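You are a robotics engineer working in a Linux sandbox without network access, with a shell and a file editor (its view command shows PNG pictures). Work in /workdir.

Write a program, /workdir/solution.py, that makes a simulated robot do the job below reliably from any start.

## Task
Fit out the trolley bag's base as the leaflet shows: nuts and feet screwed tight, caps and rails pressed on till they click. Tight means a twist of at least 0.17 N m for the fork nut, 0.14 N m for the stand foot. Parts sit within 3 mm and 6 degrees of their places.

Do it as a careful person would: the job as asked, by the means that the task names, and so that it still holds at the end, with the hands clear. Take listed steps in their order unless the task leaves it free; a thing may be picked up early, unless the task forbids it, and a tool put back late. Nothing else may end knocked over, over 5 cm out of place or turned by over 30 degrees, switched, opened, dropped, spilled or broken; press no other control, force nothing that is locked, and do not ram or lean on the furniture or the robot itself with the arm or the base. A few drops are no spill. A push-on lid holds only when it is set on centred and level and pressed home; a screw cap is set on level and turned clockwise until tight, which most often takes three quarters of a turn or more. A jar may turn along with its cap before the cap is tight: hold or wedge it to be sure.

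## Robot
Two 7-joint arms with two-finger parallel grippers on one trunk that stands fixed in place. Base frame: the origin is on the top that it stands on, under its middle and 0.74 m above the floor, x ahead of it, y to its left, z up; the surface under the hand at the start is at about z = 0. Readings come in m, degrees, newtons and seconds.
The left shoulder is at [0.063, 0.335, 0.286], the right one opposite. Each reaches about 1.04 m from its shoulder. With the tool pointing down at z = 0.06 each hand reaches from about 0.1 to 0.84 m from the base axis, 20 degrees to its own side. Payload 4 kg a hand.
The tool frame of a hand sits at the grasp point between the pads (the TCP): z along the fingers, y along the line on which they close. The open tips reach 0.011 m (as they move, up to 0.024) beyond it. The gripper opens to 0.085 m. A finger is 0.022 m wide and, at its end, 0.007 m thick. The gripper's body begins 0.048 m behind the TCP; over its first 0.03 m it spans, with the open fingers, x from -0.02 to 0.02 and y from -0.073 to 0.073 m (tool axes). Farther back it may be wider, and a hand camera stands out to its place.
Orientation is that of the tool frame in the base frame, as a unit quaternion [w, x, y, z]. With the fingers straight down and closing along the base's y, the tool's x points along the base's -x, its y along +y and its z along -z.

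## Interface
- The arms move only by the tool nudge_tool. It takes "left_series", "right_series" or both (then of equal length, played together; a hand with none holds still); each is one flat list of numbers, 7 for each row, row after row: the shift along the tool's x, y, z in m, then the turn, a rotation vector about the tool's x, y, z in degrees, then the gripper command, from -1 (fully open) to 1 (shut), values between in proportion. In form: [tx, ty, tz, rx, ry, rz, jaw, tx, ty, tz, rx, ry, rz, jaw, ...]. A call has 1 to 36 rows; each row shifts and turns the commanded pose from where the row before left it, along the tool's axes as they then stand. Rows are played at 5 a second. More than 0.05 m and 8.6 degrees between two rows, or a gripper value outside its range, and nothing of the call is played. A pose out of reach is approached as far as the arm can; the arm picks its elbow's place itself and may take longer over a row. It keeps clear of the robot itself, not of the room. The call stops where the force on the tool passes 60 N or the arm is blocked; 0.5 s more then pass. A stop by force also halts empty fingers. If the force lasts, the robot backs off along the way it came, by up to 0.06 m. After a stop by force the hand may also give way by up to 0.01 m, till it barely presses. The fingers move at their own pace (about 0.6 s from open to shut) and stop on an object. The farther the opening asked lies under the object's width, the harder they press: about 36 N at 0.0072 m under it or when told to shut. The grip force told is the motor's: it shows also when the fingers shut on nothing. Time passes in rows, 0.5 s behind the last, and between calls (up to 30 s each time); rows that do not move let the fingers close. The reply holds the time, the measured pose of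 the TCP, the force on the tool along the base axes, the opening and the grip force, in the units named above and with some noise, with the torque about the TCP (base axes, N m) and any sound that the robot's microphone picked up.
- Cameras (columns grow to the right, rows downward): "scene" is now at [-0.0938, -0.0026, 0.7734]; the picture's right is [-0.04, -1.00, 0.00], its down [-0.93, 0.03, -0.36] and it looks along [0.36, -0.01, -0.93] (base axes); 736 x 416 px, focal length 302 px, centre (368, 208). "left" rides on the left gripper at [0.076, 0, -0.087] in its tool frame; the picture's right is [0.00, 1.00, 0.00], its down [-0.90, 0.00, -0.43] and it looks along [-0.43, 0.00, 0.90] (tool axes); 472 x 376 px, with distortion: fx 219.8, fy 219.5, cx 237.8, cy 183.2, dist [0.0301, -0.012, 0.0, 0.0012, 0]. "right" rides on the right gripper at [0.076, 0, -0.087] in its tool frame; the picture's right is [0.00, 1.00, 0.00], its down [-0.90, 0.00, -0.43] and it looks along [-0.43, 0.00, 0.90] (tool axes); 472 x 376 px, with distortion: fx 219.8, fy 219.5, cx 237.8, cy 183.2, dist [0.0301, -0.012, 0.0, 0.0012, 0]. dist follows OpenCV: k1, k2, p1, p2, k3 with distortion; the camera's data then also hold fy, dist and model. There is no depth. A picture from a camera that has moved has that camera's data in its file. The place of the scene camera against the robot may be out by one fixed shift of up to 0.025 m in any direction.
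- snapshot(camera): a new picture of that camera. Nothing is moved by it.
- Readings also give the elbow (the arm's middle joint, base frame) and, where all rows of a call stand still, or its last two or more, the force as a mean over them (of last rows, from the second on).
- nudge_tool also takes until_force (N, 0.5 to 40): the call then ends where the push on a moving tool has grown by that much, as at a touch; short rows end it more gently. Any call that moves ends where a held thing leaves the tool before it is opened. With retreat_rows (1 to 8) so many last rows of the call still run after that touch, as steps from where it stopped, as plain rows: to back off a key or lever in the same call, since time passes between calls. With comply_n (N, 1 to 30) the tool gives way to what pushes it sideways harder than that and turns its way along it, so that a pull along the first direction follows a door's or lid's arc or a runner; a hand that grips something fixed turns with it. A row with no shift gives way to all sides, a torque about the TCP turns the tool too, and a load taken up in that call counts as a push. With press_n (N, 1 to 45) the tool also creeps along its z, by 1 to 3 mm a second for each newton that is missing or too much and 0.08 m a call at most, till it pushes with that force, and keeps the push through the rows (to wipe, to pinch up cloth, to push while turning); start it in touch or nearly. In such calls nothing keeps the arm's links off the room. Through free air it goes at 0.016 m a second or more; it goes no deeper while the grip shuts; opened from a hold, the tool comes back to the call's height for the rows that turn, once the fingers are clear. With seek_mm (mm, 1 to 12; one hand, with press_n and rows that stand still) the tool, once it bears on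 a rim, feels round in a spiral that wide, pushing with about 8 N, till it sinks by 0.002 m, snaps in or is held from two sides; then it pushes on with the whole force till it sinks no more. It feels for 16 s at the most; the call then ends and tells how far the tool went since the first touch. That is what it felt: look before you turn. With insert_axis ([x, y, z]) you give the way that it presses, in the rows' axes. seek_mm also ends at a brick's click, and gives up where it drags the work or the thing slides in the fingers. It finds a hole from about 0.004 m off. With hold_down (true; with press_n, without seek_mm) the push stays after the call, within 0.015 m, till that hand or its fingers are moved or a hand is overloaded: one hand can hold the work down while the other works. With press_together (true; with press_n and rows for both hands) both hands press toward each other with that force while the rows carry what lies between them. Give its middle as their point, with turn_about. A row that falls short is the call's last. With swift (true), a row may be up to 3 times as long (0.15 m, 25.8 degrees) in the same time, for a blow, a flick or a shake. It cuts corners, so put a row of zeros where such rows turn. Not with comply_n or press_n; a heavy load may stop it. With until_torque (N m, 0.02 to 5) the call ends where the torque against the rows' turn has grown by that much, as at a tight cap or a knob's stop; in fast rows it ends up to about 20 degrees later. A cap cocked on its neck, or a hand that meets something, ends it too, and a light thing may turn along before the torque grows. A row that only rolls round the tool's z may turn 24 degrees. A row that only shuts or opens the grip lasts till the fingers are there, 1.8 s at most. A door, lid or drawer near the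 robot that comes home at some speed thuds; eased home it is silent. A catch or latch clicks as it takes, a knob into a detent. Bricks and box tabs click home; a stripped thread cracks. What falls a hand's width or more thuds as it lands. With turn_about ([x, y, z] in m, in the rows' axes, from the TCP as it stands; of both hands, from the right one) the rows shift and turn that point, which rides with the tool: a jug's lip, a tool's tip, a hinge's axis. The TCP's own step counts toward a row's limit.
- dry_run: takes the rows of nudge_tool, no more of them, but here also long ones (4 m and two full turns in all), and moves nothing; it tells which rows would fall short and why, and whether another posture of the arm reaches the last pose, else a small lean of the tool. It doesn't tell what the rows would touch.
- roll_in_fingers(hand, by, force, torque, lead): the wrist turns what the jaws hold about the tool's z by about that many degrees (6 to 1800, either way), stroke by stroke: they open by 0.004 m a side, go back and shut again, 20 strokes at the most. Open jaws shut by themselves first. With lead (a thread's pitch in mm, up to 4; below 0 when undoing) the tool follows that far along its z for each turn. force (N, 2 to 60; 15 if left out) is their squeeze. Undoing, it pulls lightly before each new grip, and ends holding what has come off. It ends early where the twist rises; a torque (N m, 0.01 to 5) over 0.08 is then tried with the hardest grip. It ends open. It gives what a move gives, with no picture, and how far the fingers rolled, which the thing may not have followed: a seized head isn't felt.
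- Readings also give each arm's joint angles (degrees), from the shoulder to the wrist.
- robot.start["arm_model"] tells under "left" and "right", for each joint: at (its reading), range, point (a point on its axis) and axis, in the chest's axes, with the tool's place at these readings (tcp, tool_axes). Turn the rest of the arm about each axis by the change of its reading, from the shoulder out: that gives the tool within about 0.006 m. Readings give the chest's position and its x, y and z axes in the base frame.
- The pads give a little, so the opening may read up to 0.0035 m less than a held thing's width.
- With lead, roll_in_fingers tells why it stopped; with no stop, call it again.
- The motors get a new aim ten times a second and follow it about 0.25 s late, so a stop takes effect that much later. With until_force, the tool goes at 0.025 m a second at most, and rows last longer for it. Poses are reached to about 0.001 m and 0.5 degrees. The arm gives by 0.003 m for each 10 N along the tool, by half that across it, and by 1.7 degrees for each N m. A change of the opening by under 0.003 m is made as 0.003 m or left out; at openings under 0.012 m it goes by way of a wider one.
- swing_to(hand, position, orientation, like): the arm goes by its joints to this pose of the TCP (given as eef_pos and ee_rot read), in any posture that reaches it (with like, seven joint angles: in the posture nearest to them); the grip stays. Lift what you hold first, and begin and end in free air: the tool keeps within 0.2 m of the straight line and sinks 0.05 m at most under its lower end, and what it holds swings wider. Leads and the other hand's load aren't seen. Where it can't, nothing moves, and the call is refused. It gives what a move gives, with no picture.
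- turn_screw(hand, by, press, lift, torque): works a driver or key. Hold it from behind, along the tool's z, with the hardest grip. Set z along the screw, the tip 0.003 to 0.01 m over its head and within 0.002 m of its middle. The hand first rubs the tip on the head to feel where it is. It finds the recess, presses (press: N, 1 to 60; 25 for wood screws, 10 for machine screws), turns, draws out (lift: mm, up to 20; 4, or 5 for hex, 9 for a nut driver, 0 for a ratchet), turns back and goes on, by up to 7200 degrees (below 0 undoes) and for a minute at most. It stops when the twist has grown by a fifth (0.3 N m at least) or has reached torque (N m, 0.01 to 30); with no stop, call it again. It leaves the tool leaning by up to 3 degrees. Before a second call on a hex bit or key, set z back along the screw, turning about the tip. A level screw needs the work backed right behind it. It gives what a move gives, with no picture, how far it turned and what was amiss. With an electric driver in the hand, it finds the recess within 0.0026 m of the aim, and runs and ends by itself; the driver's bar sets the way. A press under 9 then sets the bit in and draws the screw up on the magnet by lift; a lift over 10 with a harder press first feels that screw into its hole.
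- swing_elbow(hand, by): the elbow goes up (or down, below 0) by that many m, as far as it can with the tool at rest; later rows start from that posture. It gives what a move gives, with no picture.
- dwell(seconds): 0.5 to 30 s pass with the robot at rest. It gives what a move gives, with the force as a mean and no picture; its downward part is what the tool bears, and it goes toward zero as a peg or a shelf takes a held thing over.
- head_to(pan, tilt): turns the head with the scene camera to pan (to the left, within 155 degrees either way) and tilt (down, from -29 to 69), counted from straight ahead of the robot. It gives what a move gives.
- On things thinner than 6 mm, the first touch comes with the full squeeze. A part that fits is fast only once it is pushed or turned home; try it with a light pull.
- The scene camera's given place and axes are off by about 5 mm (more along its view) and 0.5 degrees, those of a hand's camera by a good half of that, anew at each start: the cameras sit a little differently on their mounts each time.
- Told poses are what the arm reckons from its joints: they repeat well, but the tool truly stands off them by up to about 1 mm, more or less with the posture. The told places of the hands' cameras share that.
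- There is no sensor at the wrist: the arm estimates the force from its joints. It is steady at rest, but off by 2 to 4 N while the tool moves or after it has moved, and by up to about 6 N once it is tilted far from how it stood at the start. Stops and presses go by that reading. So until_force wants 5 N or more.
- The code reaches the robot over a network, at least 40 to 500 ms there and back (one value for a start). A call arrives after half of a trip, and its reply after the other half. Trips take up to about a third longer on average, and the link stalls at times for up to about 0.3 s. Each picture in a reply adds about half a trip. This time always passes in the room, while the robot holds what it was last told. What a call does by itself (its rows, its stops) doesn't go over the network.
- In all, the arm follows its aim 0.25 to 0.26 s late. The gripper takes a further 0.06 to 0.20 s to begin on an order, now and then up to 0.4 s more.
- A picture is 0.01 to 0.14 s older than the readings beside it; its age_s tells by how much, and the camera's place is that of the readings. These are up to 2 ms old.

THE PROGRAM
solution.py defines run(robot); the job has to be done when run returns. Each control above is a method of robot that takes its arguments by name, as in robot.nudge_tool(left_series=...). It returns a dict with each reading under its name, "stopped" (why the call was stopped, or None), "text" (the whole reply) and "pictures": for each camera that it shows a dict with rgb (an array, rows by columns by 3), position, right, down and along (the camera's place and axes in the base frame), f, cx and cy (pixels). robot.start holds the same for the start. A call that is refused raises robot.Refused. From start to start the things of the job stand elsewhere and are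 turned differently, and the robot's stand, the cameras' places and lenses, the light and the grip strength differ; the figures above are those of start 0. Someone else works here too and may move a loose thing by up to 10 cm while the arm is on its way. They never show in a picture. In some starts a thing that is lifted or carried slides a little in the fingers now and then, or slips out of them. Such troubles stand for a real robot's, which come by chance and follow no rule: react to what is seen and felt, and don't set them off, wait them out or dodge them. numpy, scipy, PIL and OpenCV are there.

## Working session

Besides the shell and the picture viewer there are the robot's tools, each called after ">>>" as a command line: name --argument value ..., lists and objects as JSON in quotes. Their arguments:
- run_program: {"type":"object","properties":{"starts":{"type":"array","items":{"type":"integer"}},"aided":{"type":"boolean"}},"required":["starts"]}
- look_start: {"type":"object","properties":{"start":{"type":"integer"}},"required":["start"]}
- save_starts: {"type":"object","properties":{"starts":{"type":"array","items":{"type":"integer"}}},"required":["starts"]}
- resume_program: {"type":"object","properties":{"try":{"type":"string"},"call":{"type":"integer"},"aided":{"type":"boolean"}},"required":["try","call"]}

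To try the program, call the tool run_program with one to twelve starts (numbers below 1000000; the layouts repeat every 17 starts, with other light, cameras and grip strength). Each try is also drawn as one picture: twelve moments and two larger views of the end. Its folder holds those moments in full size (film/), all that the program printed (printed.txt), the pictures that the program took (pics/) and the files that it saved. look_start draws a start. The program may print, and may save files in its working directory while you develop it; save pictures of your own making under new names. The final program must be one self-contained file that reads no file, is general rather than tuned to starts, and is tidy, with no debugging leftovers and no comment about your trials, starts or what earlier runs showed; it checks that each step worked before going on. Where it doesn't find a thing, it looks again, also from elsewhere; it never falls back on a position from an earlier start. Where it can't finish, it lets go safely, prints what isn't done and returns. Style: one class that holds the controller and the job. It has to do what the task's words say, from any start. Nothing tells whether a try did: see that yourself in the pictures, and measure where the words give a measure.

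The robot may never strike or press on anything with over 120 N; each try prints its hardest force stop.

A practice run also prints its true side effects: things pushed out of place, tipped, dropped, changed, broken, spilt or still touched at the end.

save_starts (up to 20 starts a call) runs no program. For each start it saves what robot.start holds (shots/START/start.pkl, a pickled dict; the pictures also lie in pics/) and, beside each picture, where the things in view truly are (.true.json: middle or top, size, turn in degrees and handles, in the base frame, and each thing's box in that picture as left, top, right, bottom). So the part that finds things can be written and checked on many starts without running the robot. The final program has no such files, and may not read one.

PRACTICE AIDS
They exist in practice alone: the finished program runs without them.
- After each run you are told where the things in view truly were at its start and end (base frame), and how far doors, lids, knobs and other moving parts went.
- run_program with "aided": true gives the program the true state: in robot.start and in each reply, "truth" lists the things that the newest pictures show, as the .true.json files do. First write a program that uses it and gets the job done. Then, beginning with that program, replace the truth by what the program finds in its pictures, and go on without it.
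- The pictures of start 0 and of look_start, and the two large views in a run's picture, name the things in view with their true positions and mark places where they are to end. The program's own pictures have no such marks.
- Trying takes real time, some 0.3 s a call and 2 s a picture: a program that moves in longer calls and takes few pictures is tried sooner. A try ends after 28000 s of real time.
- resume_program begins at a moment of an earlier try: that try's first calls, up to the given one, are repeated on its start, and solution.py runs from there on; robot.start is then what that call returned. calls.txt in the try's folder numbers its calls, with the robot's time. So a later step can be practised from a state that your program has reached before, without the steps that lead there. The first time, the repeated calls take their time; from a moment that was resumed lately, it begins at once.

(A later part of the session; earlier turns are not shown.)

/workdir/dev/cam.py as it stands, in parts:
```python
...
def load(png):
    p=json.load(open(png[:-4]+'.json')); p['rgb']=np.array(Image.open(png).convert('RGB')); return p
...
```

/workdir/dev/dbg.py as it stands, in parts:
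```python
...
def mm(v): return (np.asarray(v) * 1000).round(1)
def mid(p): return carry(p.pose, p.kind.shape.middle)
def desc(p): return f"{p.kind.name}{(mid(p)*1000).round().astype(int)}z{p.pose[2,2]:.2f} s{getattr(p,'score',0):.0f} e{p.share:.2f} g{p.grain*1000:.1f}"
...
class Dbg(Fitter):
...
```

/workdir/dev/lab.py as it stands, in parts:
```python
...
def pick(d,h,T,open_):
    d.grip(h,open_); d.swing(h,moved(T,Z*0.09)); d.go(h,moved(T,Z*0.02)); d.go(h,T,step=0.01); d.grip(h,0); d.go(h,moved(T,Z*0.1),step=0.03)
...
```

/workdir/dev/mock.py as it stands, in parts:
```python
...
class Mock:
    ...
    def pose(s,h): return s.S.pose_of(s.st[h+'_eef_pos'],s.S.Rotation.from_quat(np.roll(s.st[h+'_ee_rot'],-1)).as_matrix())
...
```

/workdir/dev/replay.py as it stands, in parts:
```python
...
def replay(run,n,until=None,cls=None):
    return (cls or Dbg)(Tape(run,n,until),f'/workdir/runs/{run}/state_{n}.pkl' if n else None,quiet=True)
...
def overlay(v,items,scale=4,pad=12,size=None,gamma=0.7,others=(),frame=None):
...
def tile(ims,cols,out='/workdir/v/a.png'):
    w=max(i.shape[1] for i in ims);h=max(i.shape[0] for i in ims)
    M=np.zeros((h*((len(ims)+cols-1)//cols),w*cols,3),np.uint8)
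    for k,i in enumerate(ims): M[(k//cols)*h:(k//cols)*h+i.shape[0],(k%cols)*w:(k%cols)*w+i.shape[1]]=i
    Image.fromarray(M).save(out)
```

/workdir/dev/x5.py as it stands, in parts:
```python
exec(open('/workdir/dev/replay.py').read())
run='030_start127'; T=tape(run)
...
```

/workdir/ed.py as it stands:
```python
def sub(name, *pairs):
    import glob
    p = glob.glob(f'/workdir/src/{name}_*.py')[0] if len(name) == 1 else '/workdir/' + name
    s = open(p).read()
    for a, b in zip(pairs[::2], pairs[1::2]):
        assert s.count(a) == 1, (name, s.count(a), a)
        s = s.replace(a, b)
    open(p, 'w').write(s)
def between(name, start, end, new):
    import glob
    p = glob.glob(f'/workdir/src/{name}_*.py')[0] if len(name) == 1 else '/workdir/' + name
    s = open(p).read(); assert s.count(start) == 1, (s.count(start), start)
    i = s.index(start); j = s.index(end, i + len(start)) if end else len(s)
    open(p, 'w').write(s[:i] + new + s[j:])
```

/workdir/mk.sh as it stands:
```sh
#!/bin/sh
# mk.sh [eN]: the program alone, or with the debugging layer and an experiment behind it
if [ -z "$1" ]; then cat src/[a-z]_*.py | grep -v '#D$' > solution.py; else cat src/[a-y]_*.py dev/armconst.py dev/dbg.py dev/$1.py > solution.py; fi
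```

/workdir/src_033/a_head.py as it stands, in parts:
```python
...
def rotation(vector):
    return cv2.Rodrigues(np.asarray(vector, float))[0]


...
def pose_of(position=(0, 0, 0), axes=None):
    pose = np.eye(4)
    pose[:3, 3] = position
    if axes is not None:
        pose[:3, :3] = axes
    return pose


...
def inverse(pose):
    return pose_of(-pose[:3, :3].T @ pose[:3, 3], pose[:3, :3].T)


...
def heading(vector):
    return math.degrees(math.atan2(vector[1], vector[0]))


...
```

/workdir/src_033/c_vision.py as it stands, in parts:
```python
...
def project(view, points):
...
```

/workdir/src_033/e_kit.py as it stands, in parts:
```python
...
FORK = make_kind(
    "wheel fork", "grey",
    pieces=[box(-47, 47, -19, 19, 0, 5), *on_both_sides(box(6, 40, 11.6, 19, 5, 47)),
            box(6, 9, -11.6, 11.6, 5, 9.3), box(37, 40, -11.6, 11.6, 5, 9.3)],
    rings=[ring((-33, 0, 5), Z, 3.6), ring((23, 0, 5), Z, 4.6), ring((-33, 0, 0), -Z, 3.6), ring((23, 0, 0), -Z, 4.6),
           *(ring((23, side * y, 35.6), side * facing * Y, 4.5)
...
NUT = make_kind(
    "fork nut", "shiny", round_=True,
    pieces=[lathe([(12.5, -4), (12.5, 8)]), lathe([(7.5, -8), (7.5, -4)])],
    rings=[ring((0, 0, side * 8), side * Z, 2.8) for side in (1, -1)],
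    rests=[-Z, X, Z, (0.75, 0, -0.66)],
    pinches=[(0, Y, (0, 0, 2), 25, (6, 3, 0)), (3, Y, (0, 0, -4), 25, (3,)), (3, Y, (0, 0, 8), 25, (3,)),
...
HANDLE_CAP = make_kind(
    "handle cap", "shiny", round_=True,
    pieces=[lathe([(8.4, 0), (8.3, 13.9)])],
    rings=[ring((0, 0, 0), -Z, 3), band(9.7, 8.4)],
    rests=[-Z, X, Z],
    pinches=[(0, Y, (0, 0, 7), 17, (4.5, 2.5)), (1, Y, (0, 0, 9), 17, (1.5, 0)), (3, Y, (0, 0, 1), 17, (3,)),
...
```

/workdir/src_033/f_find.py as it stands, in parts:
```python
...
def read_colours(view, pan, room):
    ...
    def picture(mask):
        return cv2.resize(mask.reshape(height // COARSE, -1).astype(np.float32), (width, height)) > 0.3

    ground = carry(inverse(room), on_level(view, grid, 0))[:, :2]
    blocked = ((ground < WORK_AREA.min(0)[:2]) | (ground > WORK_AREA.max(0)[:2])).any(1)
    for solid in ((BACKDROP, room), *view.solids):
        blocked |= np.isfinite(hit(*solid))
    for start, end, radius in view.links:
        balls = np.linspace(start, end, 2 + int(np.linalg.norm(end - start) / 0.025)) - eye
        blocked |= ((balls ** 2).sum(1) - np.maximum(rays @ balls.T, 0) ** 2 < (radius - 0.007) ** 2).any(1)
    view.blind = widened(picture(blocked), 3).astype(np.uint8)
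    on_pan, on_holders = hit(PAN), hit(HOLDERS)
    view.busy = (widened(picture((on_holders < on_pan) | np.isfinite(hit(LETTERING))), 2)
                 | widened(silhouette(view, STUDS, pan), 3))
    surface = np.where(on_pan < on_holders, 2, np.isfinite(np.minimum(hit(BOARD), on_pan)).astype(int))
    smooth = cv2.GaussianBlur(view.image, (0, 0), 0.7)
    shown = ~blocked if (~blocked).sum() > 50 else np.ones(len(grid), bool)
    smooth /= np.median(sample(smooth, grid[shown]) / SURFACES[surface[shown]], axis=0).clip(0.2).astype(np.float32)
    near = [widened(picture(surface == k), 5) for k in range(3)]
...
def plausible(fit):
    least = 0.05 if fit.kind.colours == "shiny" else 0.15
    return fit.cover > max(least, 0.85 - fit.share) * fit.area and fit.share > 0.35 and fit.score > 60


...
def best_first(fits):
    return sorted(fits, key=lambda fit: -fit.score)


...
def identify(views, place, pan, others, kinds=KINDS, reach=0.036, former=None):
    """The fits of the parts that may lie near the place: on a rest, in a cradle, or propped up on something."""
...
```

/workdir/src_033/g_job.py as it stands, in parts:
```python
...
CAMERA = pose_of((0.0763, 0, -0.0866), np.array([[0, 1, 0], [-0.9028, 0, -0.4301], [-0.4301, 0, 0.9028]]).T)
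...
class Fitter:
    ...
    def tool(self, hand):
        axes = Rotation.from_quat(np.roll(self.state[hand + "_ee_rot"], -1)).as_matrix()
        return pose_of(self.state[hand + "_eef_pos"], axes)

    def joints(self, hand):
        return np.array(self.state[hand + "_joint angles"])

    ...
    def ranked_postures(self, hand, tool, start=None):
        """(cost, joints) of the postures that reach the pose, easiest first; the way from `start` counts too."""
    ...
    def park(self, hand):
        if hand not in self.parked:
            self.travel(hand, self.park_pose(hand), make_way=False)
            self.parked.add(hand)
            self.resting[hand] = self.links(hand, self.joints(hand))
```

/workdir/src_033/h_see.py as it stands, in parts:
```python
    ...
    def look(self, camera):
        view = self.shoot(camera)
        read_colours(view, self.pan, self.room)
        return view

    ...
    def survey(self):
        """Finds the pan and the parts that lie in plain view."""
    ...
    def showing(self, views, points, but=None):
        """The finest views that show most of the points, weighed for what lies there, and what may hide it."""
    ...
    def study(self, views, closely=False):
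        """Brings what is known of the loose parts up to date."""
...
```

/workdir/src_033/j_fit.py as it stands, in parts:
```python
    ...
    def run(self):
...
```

```bash
cd /workdir; sed -n 392,432p runs/033_start229/calls.txt | tr '\n' ';'; python3 - <<'E'
import cv2, numpy as np
ims=[cv2.imread(f'runs/033_start229/pics/{n}.png') for n in ('437_right','442_right','452_right','459_left','462_left','472_left')]
cv2.imwrite('v/a.png',np.vstack([np.hstack(ims[:3]),np.hstack(ims[3:])]))
E
cat dev/dbg.py | head -120; cat dev/full.py
```

```text
392 1198.8 s snapshot;393 1201.0 s nudge_tool;394 1201.8 s nudge_tool;395 1204.4 s swing_to;396 1204.6 s snapshot;397 1209.7 s nudge_tool;398 1210.6 s nudge_tool;399 1212.5 s swing_to;400 1213.6 s nudge_tool;401 1213.7 s snapshot;402 1215.2 s nudge_tool;403 1218.9 s nudge_tool;404 1221.7 s nudge_tool;405 1224.2 s nudge_tool;406 1225.1 s nudge_tool;407 1226.0 s nudge_tool;408 1228.6 s nudge_tool;409 1230.2 s nudge_tool;410 1231.7 s nudge_tool;411 1231.8 s snapshot;412 1236.0 s nudge_tool;413 1236.9 s nudge_tool;414 1240.4 s swing_to;415 1243.8 s swing_to;416 1248.7 s swing_to;417 1249.7 s nudge_tool;418 1249.9 s snapshot;419 1251.3 s nudge_tool;420 1254.9 s nudge_tool;421 1255.0 s snapshot;422 1256.4 s nudge_tool;423 1259.2 s nudge_tool;424 1261.0 s nudge_tool;425 1262.6 s nudge_tool;426 1262.7 s snapshot;427 1265.3 s nudge_tool;428 1266.1 s nudge_tool;429 1267.3 s swing_to;430 1267.5 s snapshot;431 1269.6 s swing_to;432 1269.8 s snapshot;

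# ================================================================ debugging layer
import pickle, time, traceback, sys, os
np.set_printoptions(precision=2, suppress=True, linewidth=200)
cv2.setNumThreads(1)
NAME = {k.name: k for k in KINDS}; NAME['trolley wheel'] = WHEEL
def mm(v): return (np.asarray(v) * 1000).round(1)
def mid(p): return carry(p.pose, p.kind.shape.middle)
def desc(p): return f"{p.kind.name}{(mid(p)*1000).round().astype(int)}z{p.pose[2,2]:.2f} s{getattr(p,'score',0):.0f} e{p.share:.2f} g{p.grain*1000:.1f}"
def sname(s): return s.kind.name + ' ' + 'LR'[s.side < 0]
class Pick(pickle.Pickler):
    def persistent_id(s, o):
        if isinstance(o, Bag):
            for k in KINDS:
                if o is k: return ('kind', k.name)
            return ('bag', id(o), vars(o)) if False else None
        return None
    def reducer_override(s, o):
        if isinstance(o, Bag): return dict, (), None, None, iter([('__bag__', 1)] + list(vars(o).items()))
        return NotImplemented
class Unpick(pickle.Unpickler):
    def persistent_load(s, pid): return NAME[pid[1]]
def rebag(o, memo):
    if id(o) in memo: return memo[id(o)]
    if isinstance(o, dict):
        if '__bag__' in o:
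            b = memo[id(o)] = Bag()
            for k, v in o.items():
                if k != '__bag__': setattr(b, k, rebag(v, memo))
            return b
        return {k: rebag(v, memo) for k, v in o.items()}
    if isinstance(o, list): return [rebag(v, memo) for v in o]
    return o
def load_state(path): return rebag(Unpick(open(path, 'rb')).load(), {})
class Dbg(Fitter):
    SKIP = ('posts', 'robot', 'out', 'tape', 'truth', 'quiet')
    def __init__(s, robot, state=None, quiet=False):
        s.quiet = quiet; s.out = sys.stdout if quiet else open('log.txt', 'w', buffering=1); s.tape = None if quiet else open('tape.pkl', 'wb'); s.truth = []
        if state:
            vars(s).update(load_state(state)); s.robot = robot
            s.state.update({k: v for k, v in robot.start.items() if k != 'pictures'})
            s.survey = lambda: None
            vars(s).setdefault('posts', [(POST, shift(*p[:2])) for p in (Z, *(a.shoulder for a in s.arms.values()))]); vars(s).setdefault('room', s.pan); vars(s).setdefault('bumps', 0); vars(s).setdefault('pan_losses', 0)
            for p in s.parts: vars(p).setdefault('laid', 0 * Z)
            if not hasattr(s, 'aims'): s.aims = {h: s.tool(h) for h in HANDS}
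        else:
            s.n = 0; super().__init__(robot)
            if s.tape: pickle.dump(robot.start, open('start.pkl', 'wb'))
    def dump(s):
        if s.quiet: return
        d = {k: v for k, v in vars(s).items() if k not in s.SKIP and not callable(v)}
        d['state'] = {k: v for k, v in s.state.items() if k != 'pictures'}
        Pick(open(f'state_{s.n}.pkl', 'wb')).dump(d)
    def log(s, *a): print(f"   [{s.n}]", *[f'{x:.4f}' if isinstance(x, float) else x for x in a], file=s.out)
    def call(s, control, **a):
        robot = s.robot
        class Tap:
            Refused = robot.Refused
            def __getattr__(_, name):
                def go(**k):
                    t0 = s.state['time_s']
                    try: r = getattr(robot, name)(**k)
                    except robot.Refused as e:
                        s.log('REFUSED', name, str(e)[:200])
                        if s.tape: pickle.dump((s.n, name, k, str(e)), s.tape); s.tape.flush()
                        raise
                    s.n += 1; s.note(name, k, r, t0); return r
                return go
        s.robot = Tap()
        try: return super().call(control, **a)
        finally: s.robot = robot
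    def note(s, name, k, r, t0):
        if s.tape:
            pics = {c: {**p, 'rgb': cv2.imencode('.png', np.asarray(p['rgb']))[1]} for c, p in r.get('pictures', {}).items()}
            pickle.dump((s.n, name, k, {**r, 'pictures': pics}), s.tape); s.tape.flush()
        if 'truth' in r: s.truth = r['truth']
        h = k.get('hand') or ('left' if 'left_series' in k else 'right' if 'right_series' in k else None)
        extra = {a: b for a, b in k.items() if a not in ('hand', 'left_series', 'right_series', 'position', 'orientation', 'like')}
        line = f"{s.n} t{r.get('time_s', 0):.0f} {name} {extra or ''}"
        if h and h + '_eef_pos' in r:
            T = pose_of(r[h + '_eef_pos'], Rotation.from_quat(np.roll(r[h + '_ee_rot'], -1)).as_matrix())
            line += f" {h[0]}{mm(T[:3,3])} l{lean_of(T):.0f} y{heading(T[:3,1]):.0f} w{r[h+'_gripper_width']*1000:.1f} F{np.round(r[h+'_force']).astype(int)}"
            if name == 'swing_to': line += f" dq{np.abs(np.array(r[h+'_joint angles'])-s.joints(h)).max():.0f} off{np.abs(np.array(r[h+'_joint angles'])-k['like']).max():.0f}"
        if s.held and 'truth' in r and h == s.held.hand and h + '_eef_pos' in r:
            c = [t for t in s.truth if NAME.get(t['name']) is s.held.kind]; p = carry(T @ s.held.in_hand, s.held.kind.shape.middle)
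            if c: t = min(c, key=lambda t: np.linalg.norm(t['centre'] - p)); line += f" H{mm((t['centre'] - p) @ T[:3,:3])}t{t['tilt']}"
        line += ''.join(' ' + l.upper() for l in r.get('text', '').split('\n') if l.startswith('heard'))
        if r.get('stopped'): line += ' STOP ' + r['stopped'].replace('the force on the tool changed by as much as was asked', 'touch')[:170]
        if name == 'roll_in_fingers': line += ' // ' + ' '.join(l for l in r['text'].split('\n') if 'roll' in l)[:200]
        print(line, file=s.out)
    def true_near(s, kind, p):
        c = [t for t in s.truth if NAME.get(t['name']) is kind]
        if not c: return ''
        t = min(c, key=lambda t: np.linalg.norm(t['centre'] - p))
        return f"true-est {mm(t['centre'] - p)} yaw{t['yaw']} tilt{t['tilt']}"
    def survey(s):
        super().survey(); s.log('PAN', mm(s.pan[:3, 3]), heading(s.pan[:3, 0]), 'cpu', time.process_time())
        for p in s.parts: s.log('  part', desc(p))
    def attempt(s, slot):
        slot.tries -= 1; s.dump(); slot.tries += 1
        print(f"=== [{s.n}] t{s.state['time_s']:.0f} cpu{time.process_time():.0f} {sname(slot)} try {slot.tries}", file=s.out)
        super().attempt(slot)
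    def plan(s, slot, earlier=None):
        p = super().plan(slot, earlier)
        s.log('again' if earlier else 'plan', p and f"{p.pick.hand} {desc(p.part)} cost{p.cost:.1f} lean{lean_of(p.pick.tool):.0f} w{p.grasp.width*1000:.0f} open{p.pick.opening*1000:.0f} rest {p.rest}")
        return p
    def study(s, views, closely=False):
        old = list(s.parts); super().study(views, closely)
        for p in old:
            if p not in s.parts: s.log('  -', desc(p))
        for p in s.parts:
            if p not in old and old: s.log('  +', desc(p), s.true_near(p.kind, mid(p)))
    def shove(s, push):
        s.log('SHOVE', desc(push.part), push.way, push.cost); super().shove(push)
    def take(s, slot, plan):
        ok = super().take(slot, plan); s.log('take', bool(ok)); return ok
    def sight_held(s, view, grounded=False, flips=()):
        h = s.held; old = h.in_hand; ok = super().sight_held(view, grounded, flips); p = h.in_hand
        s.log('  held' if apart(old, p)[0] < .002 and apart(old, p)[1] < 2.5 else '  SLID', mm(twist_between(old, p)[:3]), np.degrees(twist_between(old, p)[3:]), s.true_near(h.kind, carry(s.tool(h.hand) @ p, h.kind.shape.middle))); return ok
class Run(Dbg):
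    def next_slot(s):
        if os.path.exists('/workdir/stop') or s.state['time_s'] > LIMIT: return None
        slot = super().next_slot()
        return None if slot and slot.tries >= TRIES else slot
LIMIT, TRIES = 3500, 20
def run(robot):
    f = Run(robot); import builtins; P = builtins.print; globals()['print'] = lambda *a, **k: P(*a, **{'file': f.out, **k})
    guarded(f, f.run); P(''.join('+' if x.done else '-' for x in f.slots), round(f.state['time_s']))
```

View /workdir/v/a.png

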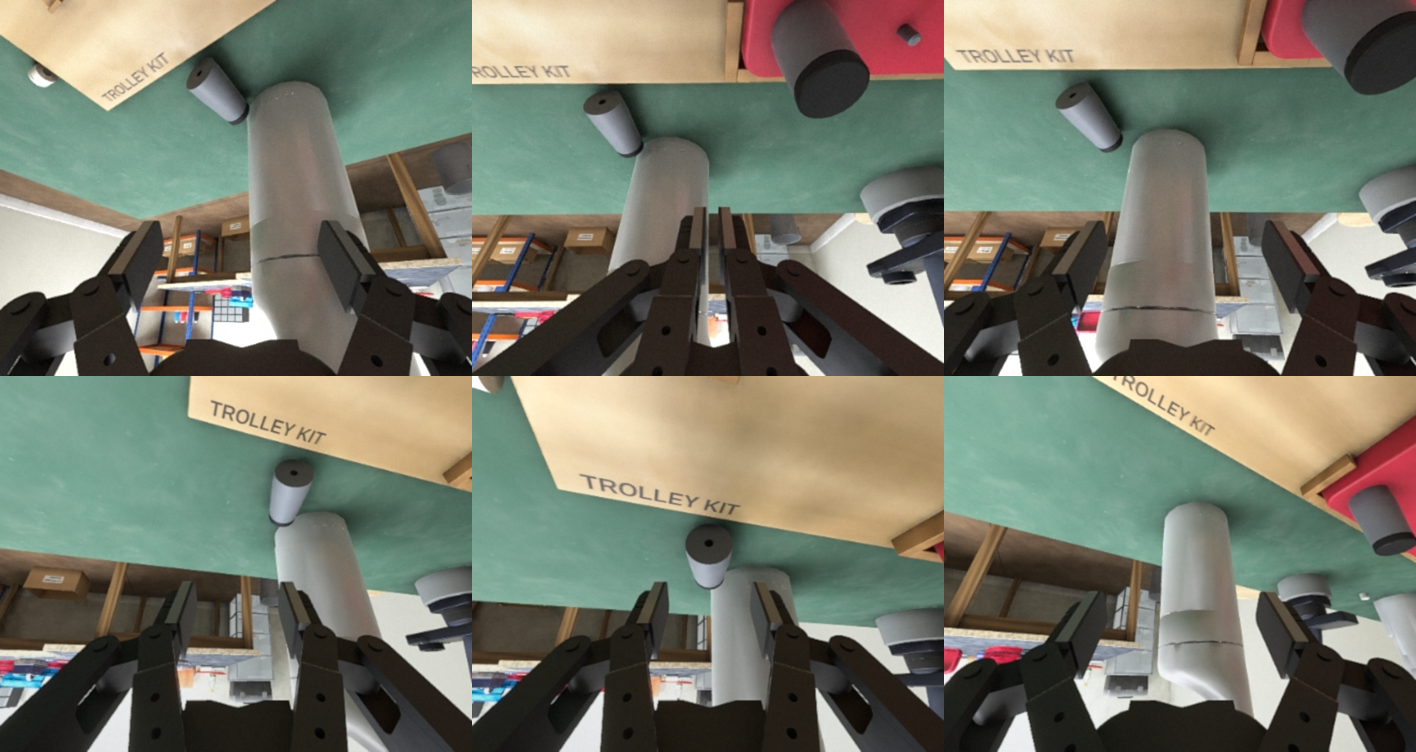

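>>> save_starts --starts '[225,229]'

```text
shots/225: start.pkl, pics/000_scene.true.json, pics/000_right.true.json, pics/000_left.true.json
shots/229: start.pkl, pics/000_scene.true.json, pics/000_right.true.json, pics/000_left.true.json
```

```bash
cd /workdir; cat > dev/fake.py <<'E'
"""A robot that answers with the pictures of a final-build run."""
exec(open('/workdir/dev/replay.py').read())
def picture(run, name):
    c = json.load(open(f'/workdir/runs/{run}/pics/{name}.json'))
    c = {k: np.array(v) if isinstance(v, list) else v for k, v in c.items()}
    c['rgb'] = cv2.imread(f'/workdir/runs/{run}/pics/{name}.png')[..., ::-1].copy(); return c
class Fake:
    class Refused(Exception): pass
    def __init__(s, run):
        s.run = run; s.start = pickle.load(open(f'/workdir/shots/{run.split("start")[1]}/start.pkl', 'rb'))
        s.names = sorted((f.split('/')[-1][:-5] for f in glob.glob(f'/workdir/runs/{run}/pics/*.json')), key=lambda n: int(n.split('_')[0]))[3:]
    def reply(s, **k): return {'stopped': None, 'text': '', 'pictures': {}, 'time_s': 0, **k}
    def at(s, hand, T, like=None):
        j = s.f.ranked_postures(hand, T, like if like is not None else s.f.joints(hand))
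        return {hand + '_eef_pos': T[:3, 3], hand + '_ee_rot': np.roll(Rotation.from_matrix(T[:3, :3]).as_quat(), 1), hand + '_joint angles': like if like is not None else j[0][1] if j else s.f.joints(hand),
                hand + '_gripper_width': s.f.jaws[hand], hand + '_force': [0, 0, 0]}
    def swing_to(s, hand, position, orientation, like):
        return s.reply(**s.at(hand, pose_of(position, Rotation.from_quat(np.roll(orientation, -1)).as_matrix()), np.array(like)))
    def nudge_tool(s, **k):
        hand = 'left' if 'left_series' in k else 'right'; T = s.f.tool(hand)
        for r in np.reshape(k[hand + '_series'], (-1, 7)): T = T @ pose_of(r[:3], rotation(np.radians(r[3:6])))
        return s.reply(**s.at(hand, T))
    def head_to(s, **k): return s.reply()
    def snapshot(s, camera):
        n = s.names.pop(0); assert n.endswith(camera), (n, camera)
        return s.reply(pictures={camera: picture(s.run, n)})
def surveyed(run):
    r = Fake(run); f = r.f = Dbg(r, quiet=True); f.survey(); return f
def look_named(f, name, width=0.05):
    hand = name.split('_')[1]; p = picture(f.robot.run, name)
    T = pose_of(p['position'] + f.offsets[hand], np.c_[p['right'], p['down'], p['along']]) @ inverse(CAMERA)
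    U, _, V = np.linalg.svd(T[:3, :3]); T[:3, :3] = U @ V
    f.jaws[hand] = width; f.state.update(f.robot.at(hand, T)); f.aims[hand] = T
    f.robot.names = [name]; return f.look(hand)
E
cat > dev/y2.py <<'E'
exec(open('/workdir/dev/fake.py').read())
f=surveyed('033_start225')
for s in f.slots[:3]: s.filled=s.done=True
f.parts=[p for p in f.parts if p.kind is not FORK and not (p.kind is NUT and mid(p)[1]<0)]
f.park('right')
slot=f.slots[3]
plan=f.plan(slot); print(mm(plan.pick.tool[:3,3]), plan.pick.tool[:3,2], mm(plan.grasp.pose[:3,3]), plan.grasp.cost)
v1=look_named(f,'164_left'); f.study([v1])
plan=plan if plan.part in f.parts else f.plan(slot,plan)
v2=look_named(f,'168_left'); f.study([v1,v2],closely=True)
plan=f.plan(slot,plan); print(mm(plan.pick.tool[:3,3]), plan.pick.tool[:3,2], heading(plan.pick.tool[:3,1]), mm(plan.grasp.pose[:3,3]), plan.grasp.cost)
v3=look_named(f,'176_left',0.085); T=f.tool('left'); print('after',mm(T[:3,3]),T[:3,2],heading(T[:3,1]))
p=plan.part
tile([overlay(v,[(p.kind.shape,p.pose)],size=450,pad=25) for v in (v1,v2,v3)],3)
E
sleep 20; export OMP_NUM_THREADS=1 OPENBLAS_NUM_THREADS=1; time python3 dev/y2.py 2>&1 | grep -v "^[0-9]* t0" | cut -c1-200
```

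```text
   [26] PAN [239.9 170.1  37. ] 0.1218 cpu 16.4437
   [26]   part wheel[405 336  37]z0.00 s5619 e0.76 g1.5
   [26]   part axle pin[269 459  27]z0.00 s839 e0.64 g1.5
   [26]   part axle cap[218 481  26]z-0.00 s335 e0.61 g1.6
   [26]   part wheel[406   5  37]z0.00 s8344 e0.76 g1.5
   [26]   part axle pin[ 271 -118   27]z-0.00 s928 e0.51 g1.5
   [26]   part stand foot[208 -89  39]z1.00 s4317 e0.80 g1.6
   [26]   part handle cap[202 411  14]z1.00 s1178 e0.71 g1.3
   [26]   part wheel fork[357 438  33]z1.00 s9044 e0.71 g1.5
   [26]   part skid rail[445 537  17]z1.00 s1884 e0.58 g1.5
   [26]   part skid rail[386 548  17]z1.00 s1635 e0.69 g1.5
   [26]   part fork nut[ 12 405   7]z1.00 s590 e0.57 g1.7
   [26]   part stand foot[160 469  39]z1.00 s2301 e0.75 g1.4
   [26]   part handle cap[  54 -139    7]z1.00 s627 e0.76 g1.6
   [26]   part wheel fork[ 437 -134   32]z1.00 s5603 e0.63 g1.5
   [26]   part grab handle[ 325 -228   22]z0.98 s2630 e0.52 g1.5
   [26]   part fork nut[   5 -121    8]z1.00 s760 e0.78 g1.6
   [28] plan left fork nut[ 12 405   7]z1.00 s590 e0.57 g1.7 cost8.9 lean30 w25 open41 rest [-0. -0. -1.]
[  6.4 414.1  27.5] [ 0.25 -0.43 -0.87] [-10.5   0.   20.3] 0.6
   [30] again left fork nut[ 12 405   8]z1.00 s405 e0.68 g1.7 cost8.8 lean30 w25 open41 rest [-0. -0. -1.]
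[  6.6 413.7  28.5] [ 0.27 -0.42 -0.87] 33.060387621337036 [-10.5   0.   20.3] 0.6
after [  7.9 441.6 156.7] [ 0.07 -0.53 -0.84] 85.54254007059592
real	0m23.962s
user	0m23.791s
sys	0m0.116s
```

```bash
cd /workdir; cat > dev/y3.py <<'E'
exec(open('/workdir/dev/fake.py').read())
f=surveyed('033_start225')
for s in f.slots[:3]: s.filled=s.done=True
f.parts=[p for p in f.parts if p.kind is not FORK and p.kind is not NUT]
f.park('right')
ims=[]
def show(views,place):
    vs,others=f.showing(views,place+0.01*np.array([0*X,X,-X,Y,-Y])); print('views',len(vs))
    if not vs: return
    fits=best_first(identify(vs,place,f.pan,others,[NUT,HANDLE_CAP],0.016))
    for x in fits[:5]:
        x.grain=0; print('  ',desc(x),x.rest,'cover',round(x.cover),'area',round(x.area),'len',round(x.length),plausible(x))
    ims.append(overlay(vs[0],[(fits[0].kind.shape,fits[0].pose)],size=300,pad=25))
    v=vs[0]; c=project(v,place[None])[0].astype(int); ev=(v.evidence['shiny']*100+120).clip(0,255).astype(np.uint8)
    ims.append(cv2.resize(np.dstack([ev]*3)[max(0,c[1]-45):c[1]+45,max(0,c[0]-45):c[0]+45],(300,300),interpolation=cv2.INTER_NEAREST))
P=np.array([0.012,0.405,0.008])
v0=look_named(f,'016_left',0.085); v00=look_named(f,'019_left',0.085); show([v0,v00],P)
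v1=look_named(f,'164_left'); show([v1],P)
v2=look_named(f,'168_left'); show([v1,v2],P)
P=np.array([0.015,0.385,0.008])
for n,w in (('176_left',.085),('217_left',.05),('239_left',.012),('249_left',.085),('253_left',.085)):
    print(n); show([look_named(f,n,w)],P)
tile(ims,4)
E
export OMP_NUM_THREADS=1 OPENBLAS_NUM_THREADS=1; time python3 dev/y3.py 2>&1 | grep -v "^[0-9]* t0\| part " | cut -c1-200
```

```text
   [26] PAN [239.9 170.1  37. ] 0.1218 cpu 17.3017
views 2
   fork nut[ 14 405   8]z1.00 s512 e0.66 g0.0 [-0. -0. -1.] cover 273 area 342 len 74 True
   fork nut[  7 404  12]z0.66 s450 e0.63 g0.0 [ 0.75  0.   -0.66] cover 294 area 228 len 62 True
   fork nut[  8 405  12]z0.66 s387 e0.57 g0.0 [ 0.75  0.   -0.66] cover 286 area 228 len 60 True
   fork nut[  8 403  12]z-0.00 s378 e0.53 g0.0 [1. 0. 0.] cover 303 area 245 len 67 True
   fork nut[  8 404  13]z-0.00 s373 e0.53 g0.0 [1. 0. 0.] cover 296 area 240 len 66 True
views 1
   fork nut[ 12 405   8]z1.00 s400 e0.68 g0.0 [-0. -0. -1.] cover 229 area 333 len 49 True
   fork nut[ 16 401  12]z0.66 s330 e0.61 g0.0 [ 0.75  0.   -0.66] cover 245 area 162 len 38 True
   fork nut[ 13 399  12]z0.66 s315 e0.61 g0.0 [ 0.75  0.   -0.66] cover 243 area 170 len 34 True
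   fork nut[ 13 403  12]z0.66 s270 e0.52 g0.0 [ 0.75  0.   -0.66] cover 243 area 194 len 33 True
   fork nut[ 12 400  12]z0.66 s256 e0.48 g0.0 [ 0.75  0.   -0.66] cover 241 area 184 len 39 True
views 2
   fork nut[ 12 404   8]z1.00 s637 e0.72 g0.0 [-0. -0. -1.] cover 274 area 569 len 91 True
   fork nut[ 13 398  12]z0.66 s395 e0.54 g0.0 [ 0.75  0.   -0.66] cover 321 area 229 len 59 True
   fork nut[ 14 401   9]z-1.00 s374 e0.49 g0.0 [0. 0. 1.] cover 279 area 550 len 111 True
   fork nut[ 13 402  12]z0.66 s322 e0.46 g0.0 [ 0.75  0.   -0.66] cover 307 area 228 len 68 True
   fork nut[ 12 400  12]z0.66 s321 e0.45 g0.0 [ 0.75  0.   -0.66] cover 323 area 254 len 61 True
176_left
views 1
   handle cap[ 21 373   7]z1.00 s31 e0.99 g0.0 [-0. -0. -1.] cover 6 area 4 len 3 False
   fork nut[ 23 377  12]z-0.00 s30 e0.88 g0.0 [1. 0. 0.] cover 6 area 5 len 4 False
   fork nut[ 18 375  13]z0.00 s29 e1.00 g0.0 [1. 0. 0.] cover 6 area 4 len 3 False
   fork nut[ 20 377  12]z0.66 s29 e1.00 g0.0 [ 0.75  0.   -0.66] cover 6 area 4 len 3 False
   fork nut[ 23 369   8]z-1.00 s28 e1.00 g0.0 [0. 0. 1.] cover 6 area 4 len 3 False
217_left
views 1
   fork nut[ 18 375  13]z0.90 s296 e0.94 g0.0 None cover 212 area 112 len 26 True
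   fork nut[ 19 375  10]z0.96 s258 e0.95 g0.0 None cover 212 area 110 len 19 True
   fork nut[ 17 377   8]z1.00 s256 e0.53 g0.0 [-0. -0. -1.] cover 191 area 308 len 45 True
   fork nut[ 16 375  12]z0.66 s246 e0.54 g0.0 [ 0.75  0.   -0.66] cover 208 area 123 len 32 True
   fork nut[ 17 377  12]z0.66 s237 e0.52 g0.0 [ 0.75  0.   -0.66] cover 213 area 136 len 30 True
239_left
views 0
249_left
views 0
253_left
views 0
real	0m20.025s
user	0m19.840s
sys	0m0.147s
```

View /workdir/v/a.png

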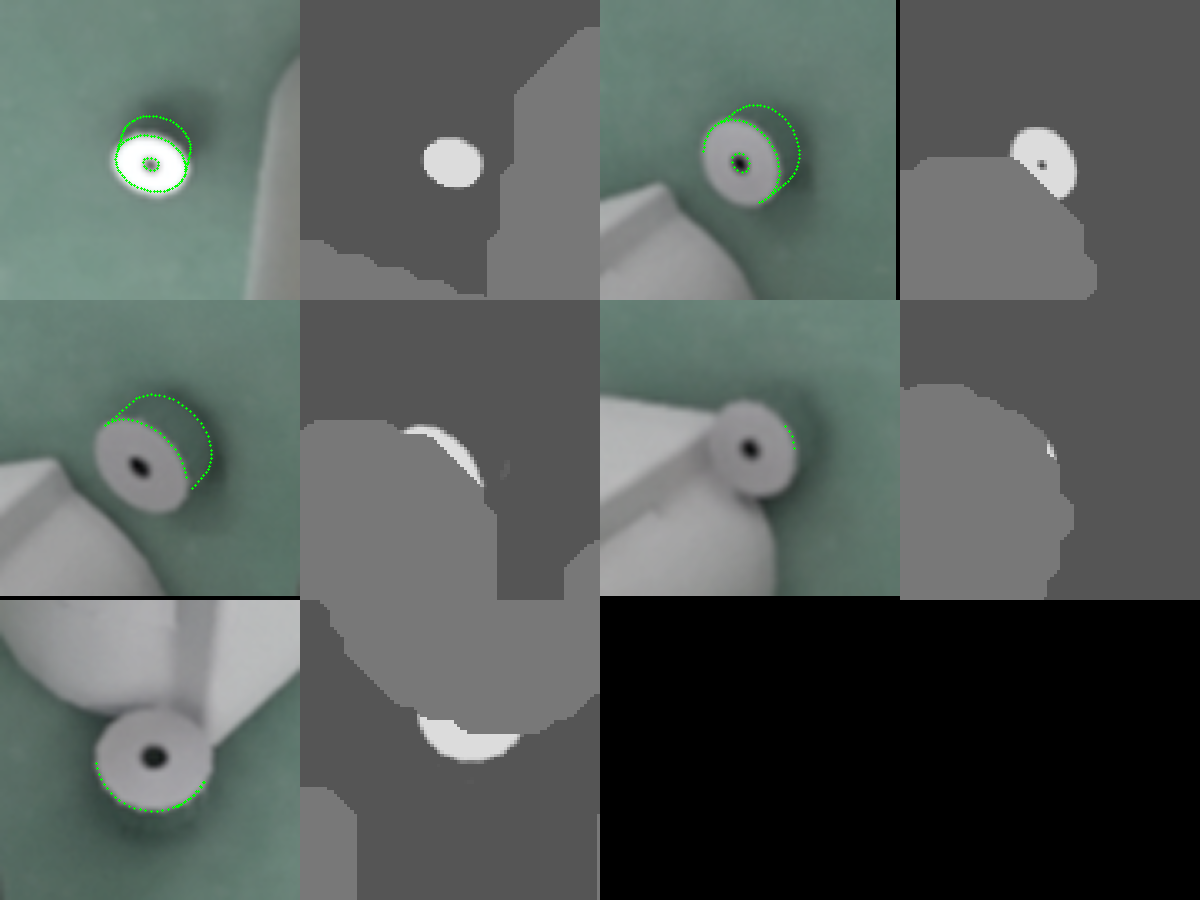

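```bash
cd /workdir; python3 - <<'E'
from ed import *
sub('f','''        balls = np.linspace(start, end, 2 + int(np.linalg.norm(end - start) / 0.025)) - eye
''','''        balls = np.linspace(start, end, 2 + int(np.linalg.norm(end - start) / 0.025))
        balls = balls[balls[:, 2] > radius] - eye
''')
E
export OMP_NUM_THREADS=1 OPENBLAS_NUM_THREADS=1; time python3 dev/y3.py 2>&1 | grep -v "^[0-9]* t0\| part " | cut -c1-200
```

```text
   [26] PAN [239.9 170.1  37. ] 0.1218 cpu 16.6370
views 2
   fork nut[ 14 405   8]z1.00 s512 e0.66 g0.0 [-0. -0. -1.] cover 273 area 342 len 74 True
   fork nut[  7 404  12]z0.66 s450 e0.63 g0.0 [ 0.75  0.   -0.66] cover 294 area 228 len 62 True
   fork nut[  8 405  12]z0.66 s387 e0.57 g0.0 [ 0.75  0.   -0.66] cover 286 area 228 len 60 True
   fork nut[  8 403  12]z-0.00 s378 e0.53 g0.0 [1. 0. 0.] cover 303 area 245 len 67 True
   fork nut[  8 404  13]z-0.00 s373 e0.53 g0.0 [1. 0. 0.] cover 296 area 240 len 66 True
views 1
   fork nut[ 12 405   8]z1.00 s542 e0.73 g0.0 [-0. -0. -1.] cover 293 area 400 len 59 True
   fork nut[ 13 403  12]z0.66 s336 e0.49 g0.0 [ 0.75  0.   -0.66] cover 301 area 314 len 59 True
   fork nut[ 12 404  13]z0.00 s291 e0.45 g0.0 [1. 0. 0.] cover 293 area 332 len 57 True
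   fork nut[ 14 404  13]z0.00 s277 e0.42 g0.0 [1. 0. 0.] cover 304 area 318 len 59 True
   fork nut[ 13 405  12]z0.66 s273 e0.42 g0.0 [ 0.75  0.   -0.66] cover 295 area 302 len 59 True
views 2
   fork nut[ 12 405   9]z1.00 s1455 e0.80 g0.0 [-0. -0. -1.] cover 718 area 1054 len 137 True
   fork nut[ 12 404   9]z1.00 s1443 e0.80 g0.0 [-0. -0. -1.] cover 718 area 1050 len 136 True
   fork nut[ 13 403  10]z-1.00 s827 e0.48 g0.0 [0. 0. 1.] cover 715 area 1022 len 201 True
   fork nut[ 13 406  12]z0.66 s739 e0.47 g0.0 [ 0.75  0.   -0.66] cover 705 area 875 len 129 True
   fork nut[ 12 405  12]z0.00 s669 e0.43 g0.0 [1. 0. 0.] cover 712 area 934 len 135 True
176_left
views 1
   fork nut[ 20 372  13]z0.00 s235 e0.72 g0.0 [1. 0. 0.] cover 146 area 87 len 24 True
   fork nut[ 21 373  11]z0.83 s200 e0.92 g0.0 None cover 145 area 85 len 23 True
   fork nut[ 16 377   8]z1.00 s176 e0.52 g0.0 [-0. -0. -1.] cover 129 area 218 len 36 True
   fork nut[ 17 376  12]z0.66 s164 e0.53 g0.0 [ 0.75  0.   -0.66] cover 143 area 104 len 22 True
   fork nut[ 17 374  13]z0.00 s144 e0.45 g0.0 [1. 0. 0.] cover 142 area 104 len 32 True
217_left
views 1
   fork nut[ 17 377   8]z1.00 s547 e0.62 g0.0 [-0. -0. -1.] cover 393 area 536 len 58 True
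   fork nut[ 20 374   9]z0.88 s524 e0.88 g0.0 None cover 413 area 310 len 35 True
   fork nut[ 20 377  12]z0.66 s501 e0.59 g0.0 [ 0.75  0.   -0.66] cover 419 area 333 len 46 True
   fork nut[ 18 377  12]z0.66 s450 e0.53 g0.0 [ 0.75  0.   -0.66] cover 416 area 342 len 42 True
   fork nut[ 16 376  12]z0.66 s433 e0.50 g0.0 [ 0.75  0.   -0.66] cover 414 area 342 len 47 True
239_left
views 1
   fork nut[ 17 373  12]z0.66 s121 e0.84 g0.0 [ 0.75  0.   -0.66] cover 23 area 18 len 19 True
   fork nut[ 20 370  12]z0.00 s84 e0.85 g0.0 [1. 0. 0.] cover 23 area 16 len 11 True
   fork nut[ 20 368  12]z0.66 s82 e0.96 g0.0 [ 0.75  0.   -0.66] cover 23 area 15 len 9 True
   fork nut[ 17 367  12]z0.66 s78 e0.96 g0.0 [ 0.75  0.   -0.66] cover 23 area 14 len 8 True
   fork nut[ 19 365   8]z1.00 s73 e0.99 g0.0 [-0. -0. -1.] cover 23 area 14 len 6 True
249_left
views 1
Traceback (most recent call last):
  File "/workdir/dev/y3.py", line 22, in <module>
    print(n); show([look_named(f,n,w)],P)
              ~~~~^^^^^^^^^^^^^^^^^^^^^^^
  File "/workdir/dev/y3.py", line 13, in show
    ims.append(overlay(vs[0],[(fits[0].kind.shape,fits[0].pose)],size=300,pad=25))
                               ~~~~^^^
IndexError: list index out of range
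real	0m19.410s
user	0m19.144s
sys	0m0.148s
```

View /workdir/v/a.png

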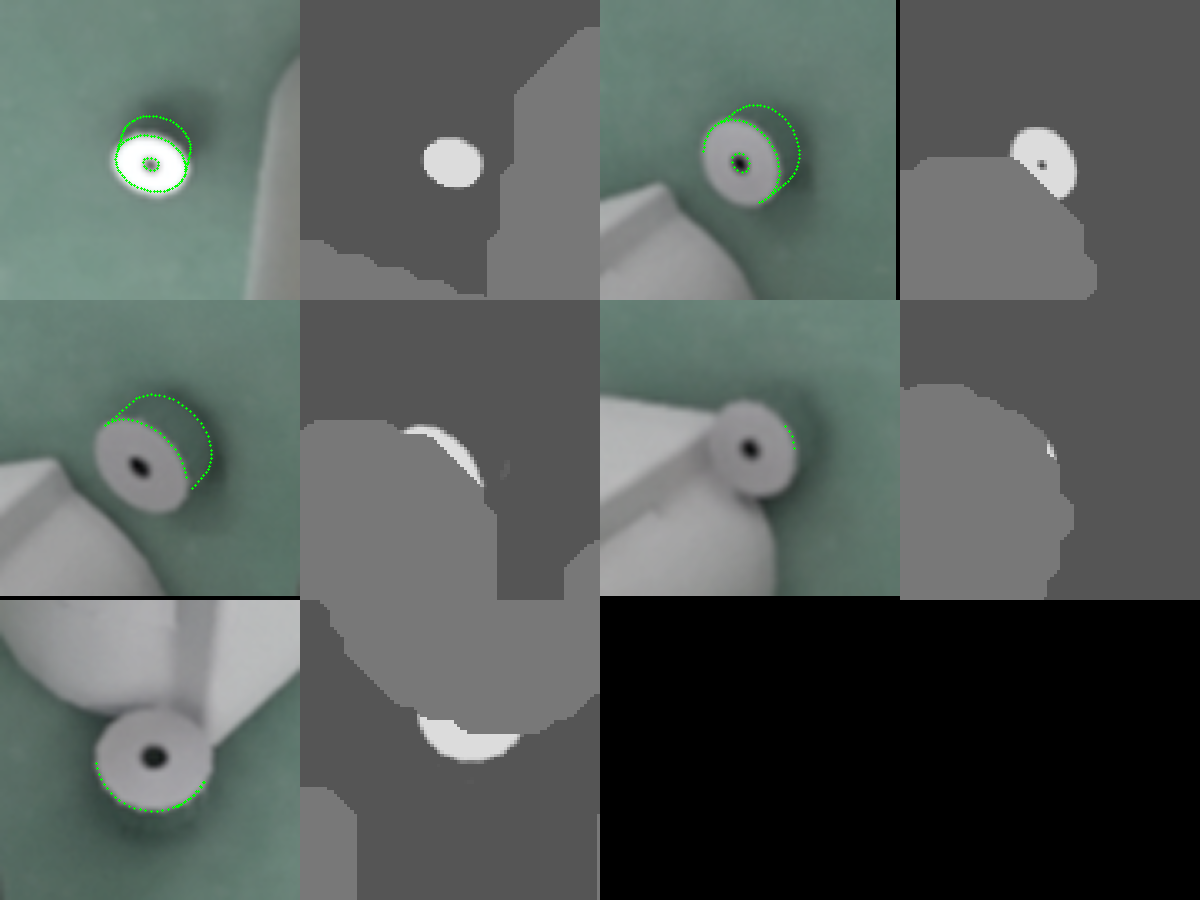

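```bash
cd /workdir; cat > dev/y4.py <<'E'
exec(open('/workdir/dev/fake.py').read())
f=surveyed('033_start225')
f.park('right')
ims=[]
for n,w in (('019_left',.085),('035_right',.085),('103_left',.05),('107_left',.05),('168_left',.05),('217_left',.05),('203_left',.085),('298_left',.085),('253_left',.085)):
    v=look_named(f,n,w); im=v.image.clip(0,255).astype(np.uint8).copy()
    cs,_=cv2.findContours(v.blind,cv2.RETR_LIST,cv2.CHAIN_APPROX_NONE); cv2.drawContours(im,cs,-1,(255,255,0),1); ims.append(im)
tile(ims,3)
E
export OMP_NUM_THREADS=1 OPENBLAS_NUM_THREADS=1; time python3 dev/y4.py 2>&1 | grep -v "^[0-9]* t0" | cut -c1-200
```

```text
   [26] PAN [239.9 170.1  37. ] 0.1218 cpu 16.4039
   [26]   part wheel[405 336  37]z0.00 s5617 e0.76 g1.5
   [26]   part axle pin[269 459  27]z0.00 s847 e0.64 g1.5
   [26]   part axle cap[218 481  26]z-0.00 s335 e0.61 g1.6
   [26]   part wheel[406   5  37]z0.00 s8341 e0.76 g1.5
   [26]   part axle pin[ 271 -118   27]z-0.00 s928 e0.51 g1.5
   [26]   part stand foot[208 -89  39]z1.00 s4313 e0.80 g1.6
   [26]   part handle cap[202 411  14]z1.00 s1178 e0.71 g1.3
   [26]   part wheel fork[357 438  33]z1.00 s9043 e0.71 g1.5
   [26]   part skid rail[445 537  17]z1.00 s1884 e0.58 g1.5
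   [26]   part skid rail[386 548  17]z1.00 s1635 e0.69 g1.5
   [26]   part fork nut[ 12 405   7]z1.00 s590 e0.57 g1.7
   [26]   part stand foot[160 469  39]z1.00 s2307 e0.75 g1.4
   [26]   part handle cap[  54 -139    7]z1.00 s626 e0.76 g1.6
   [26]   part wheel fork[ 437 -134   32]z1.00 s5601 e0.63 g1.5
   [26]   part grab handle[ 325 -228   22]z0.98 s2627 e0.52 g1.5
   [26]   part fork nut[   5 -121    8]z1.00 s760 e0.78 g1.6
real	0m18.266s
user	0m18.036s
sys	0m0.138s
```

View /workdir/v/a.png

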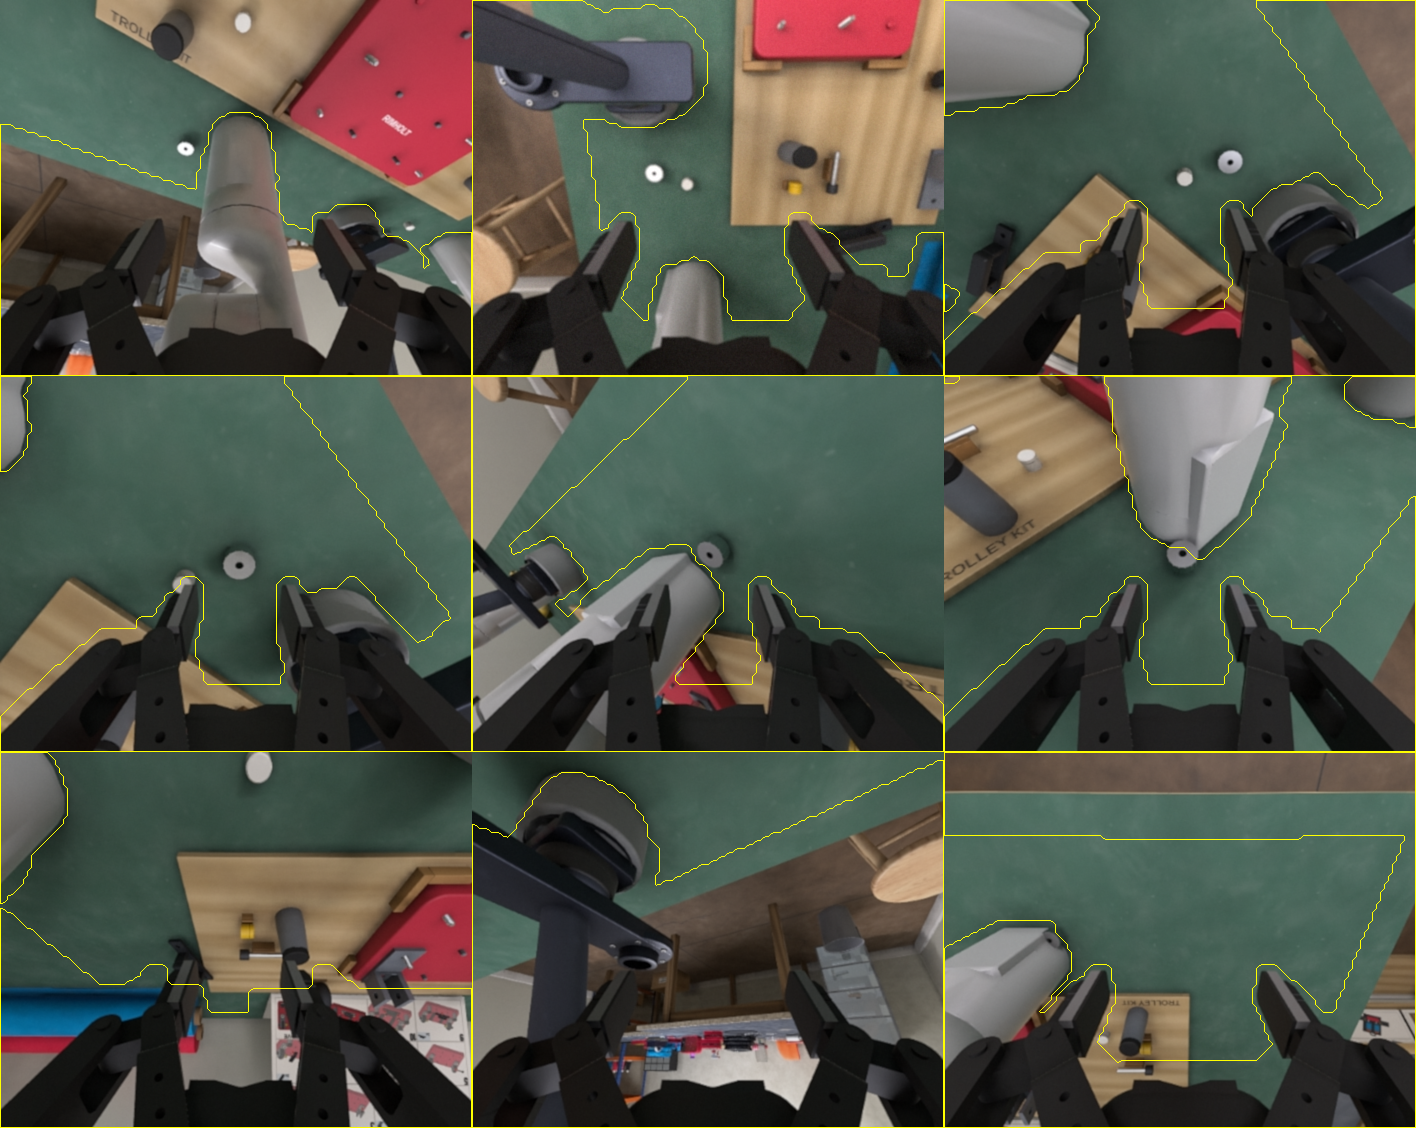

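```bash
cd /workdir; ./mk.sh; awk 'length>120' solution.py; python3 -c "import solution"; diff solution.py final_033.py; cp solution.py final_034.py; cp -r src src_034
```

```text
704,705c704
<         balls = np.linspace(start, end, 2 + int(np.linalg.norm(end - start) / 0.025))
<         balls = balls[balls[:, 2] > radius] - eye
---
>         balls = np.linspace(start, end, 2 + int(np.linalg.norm(end - start) / 0.025)) - eye
```

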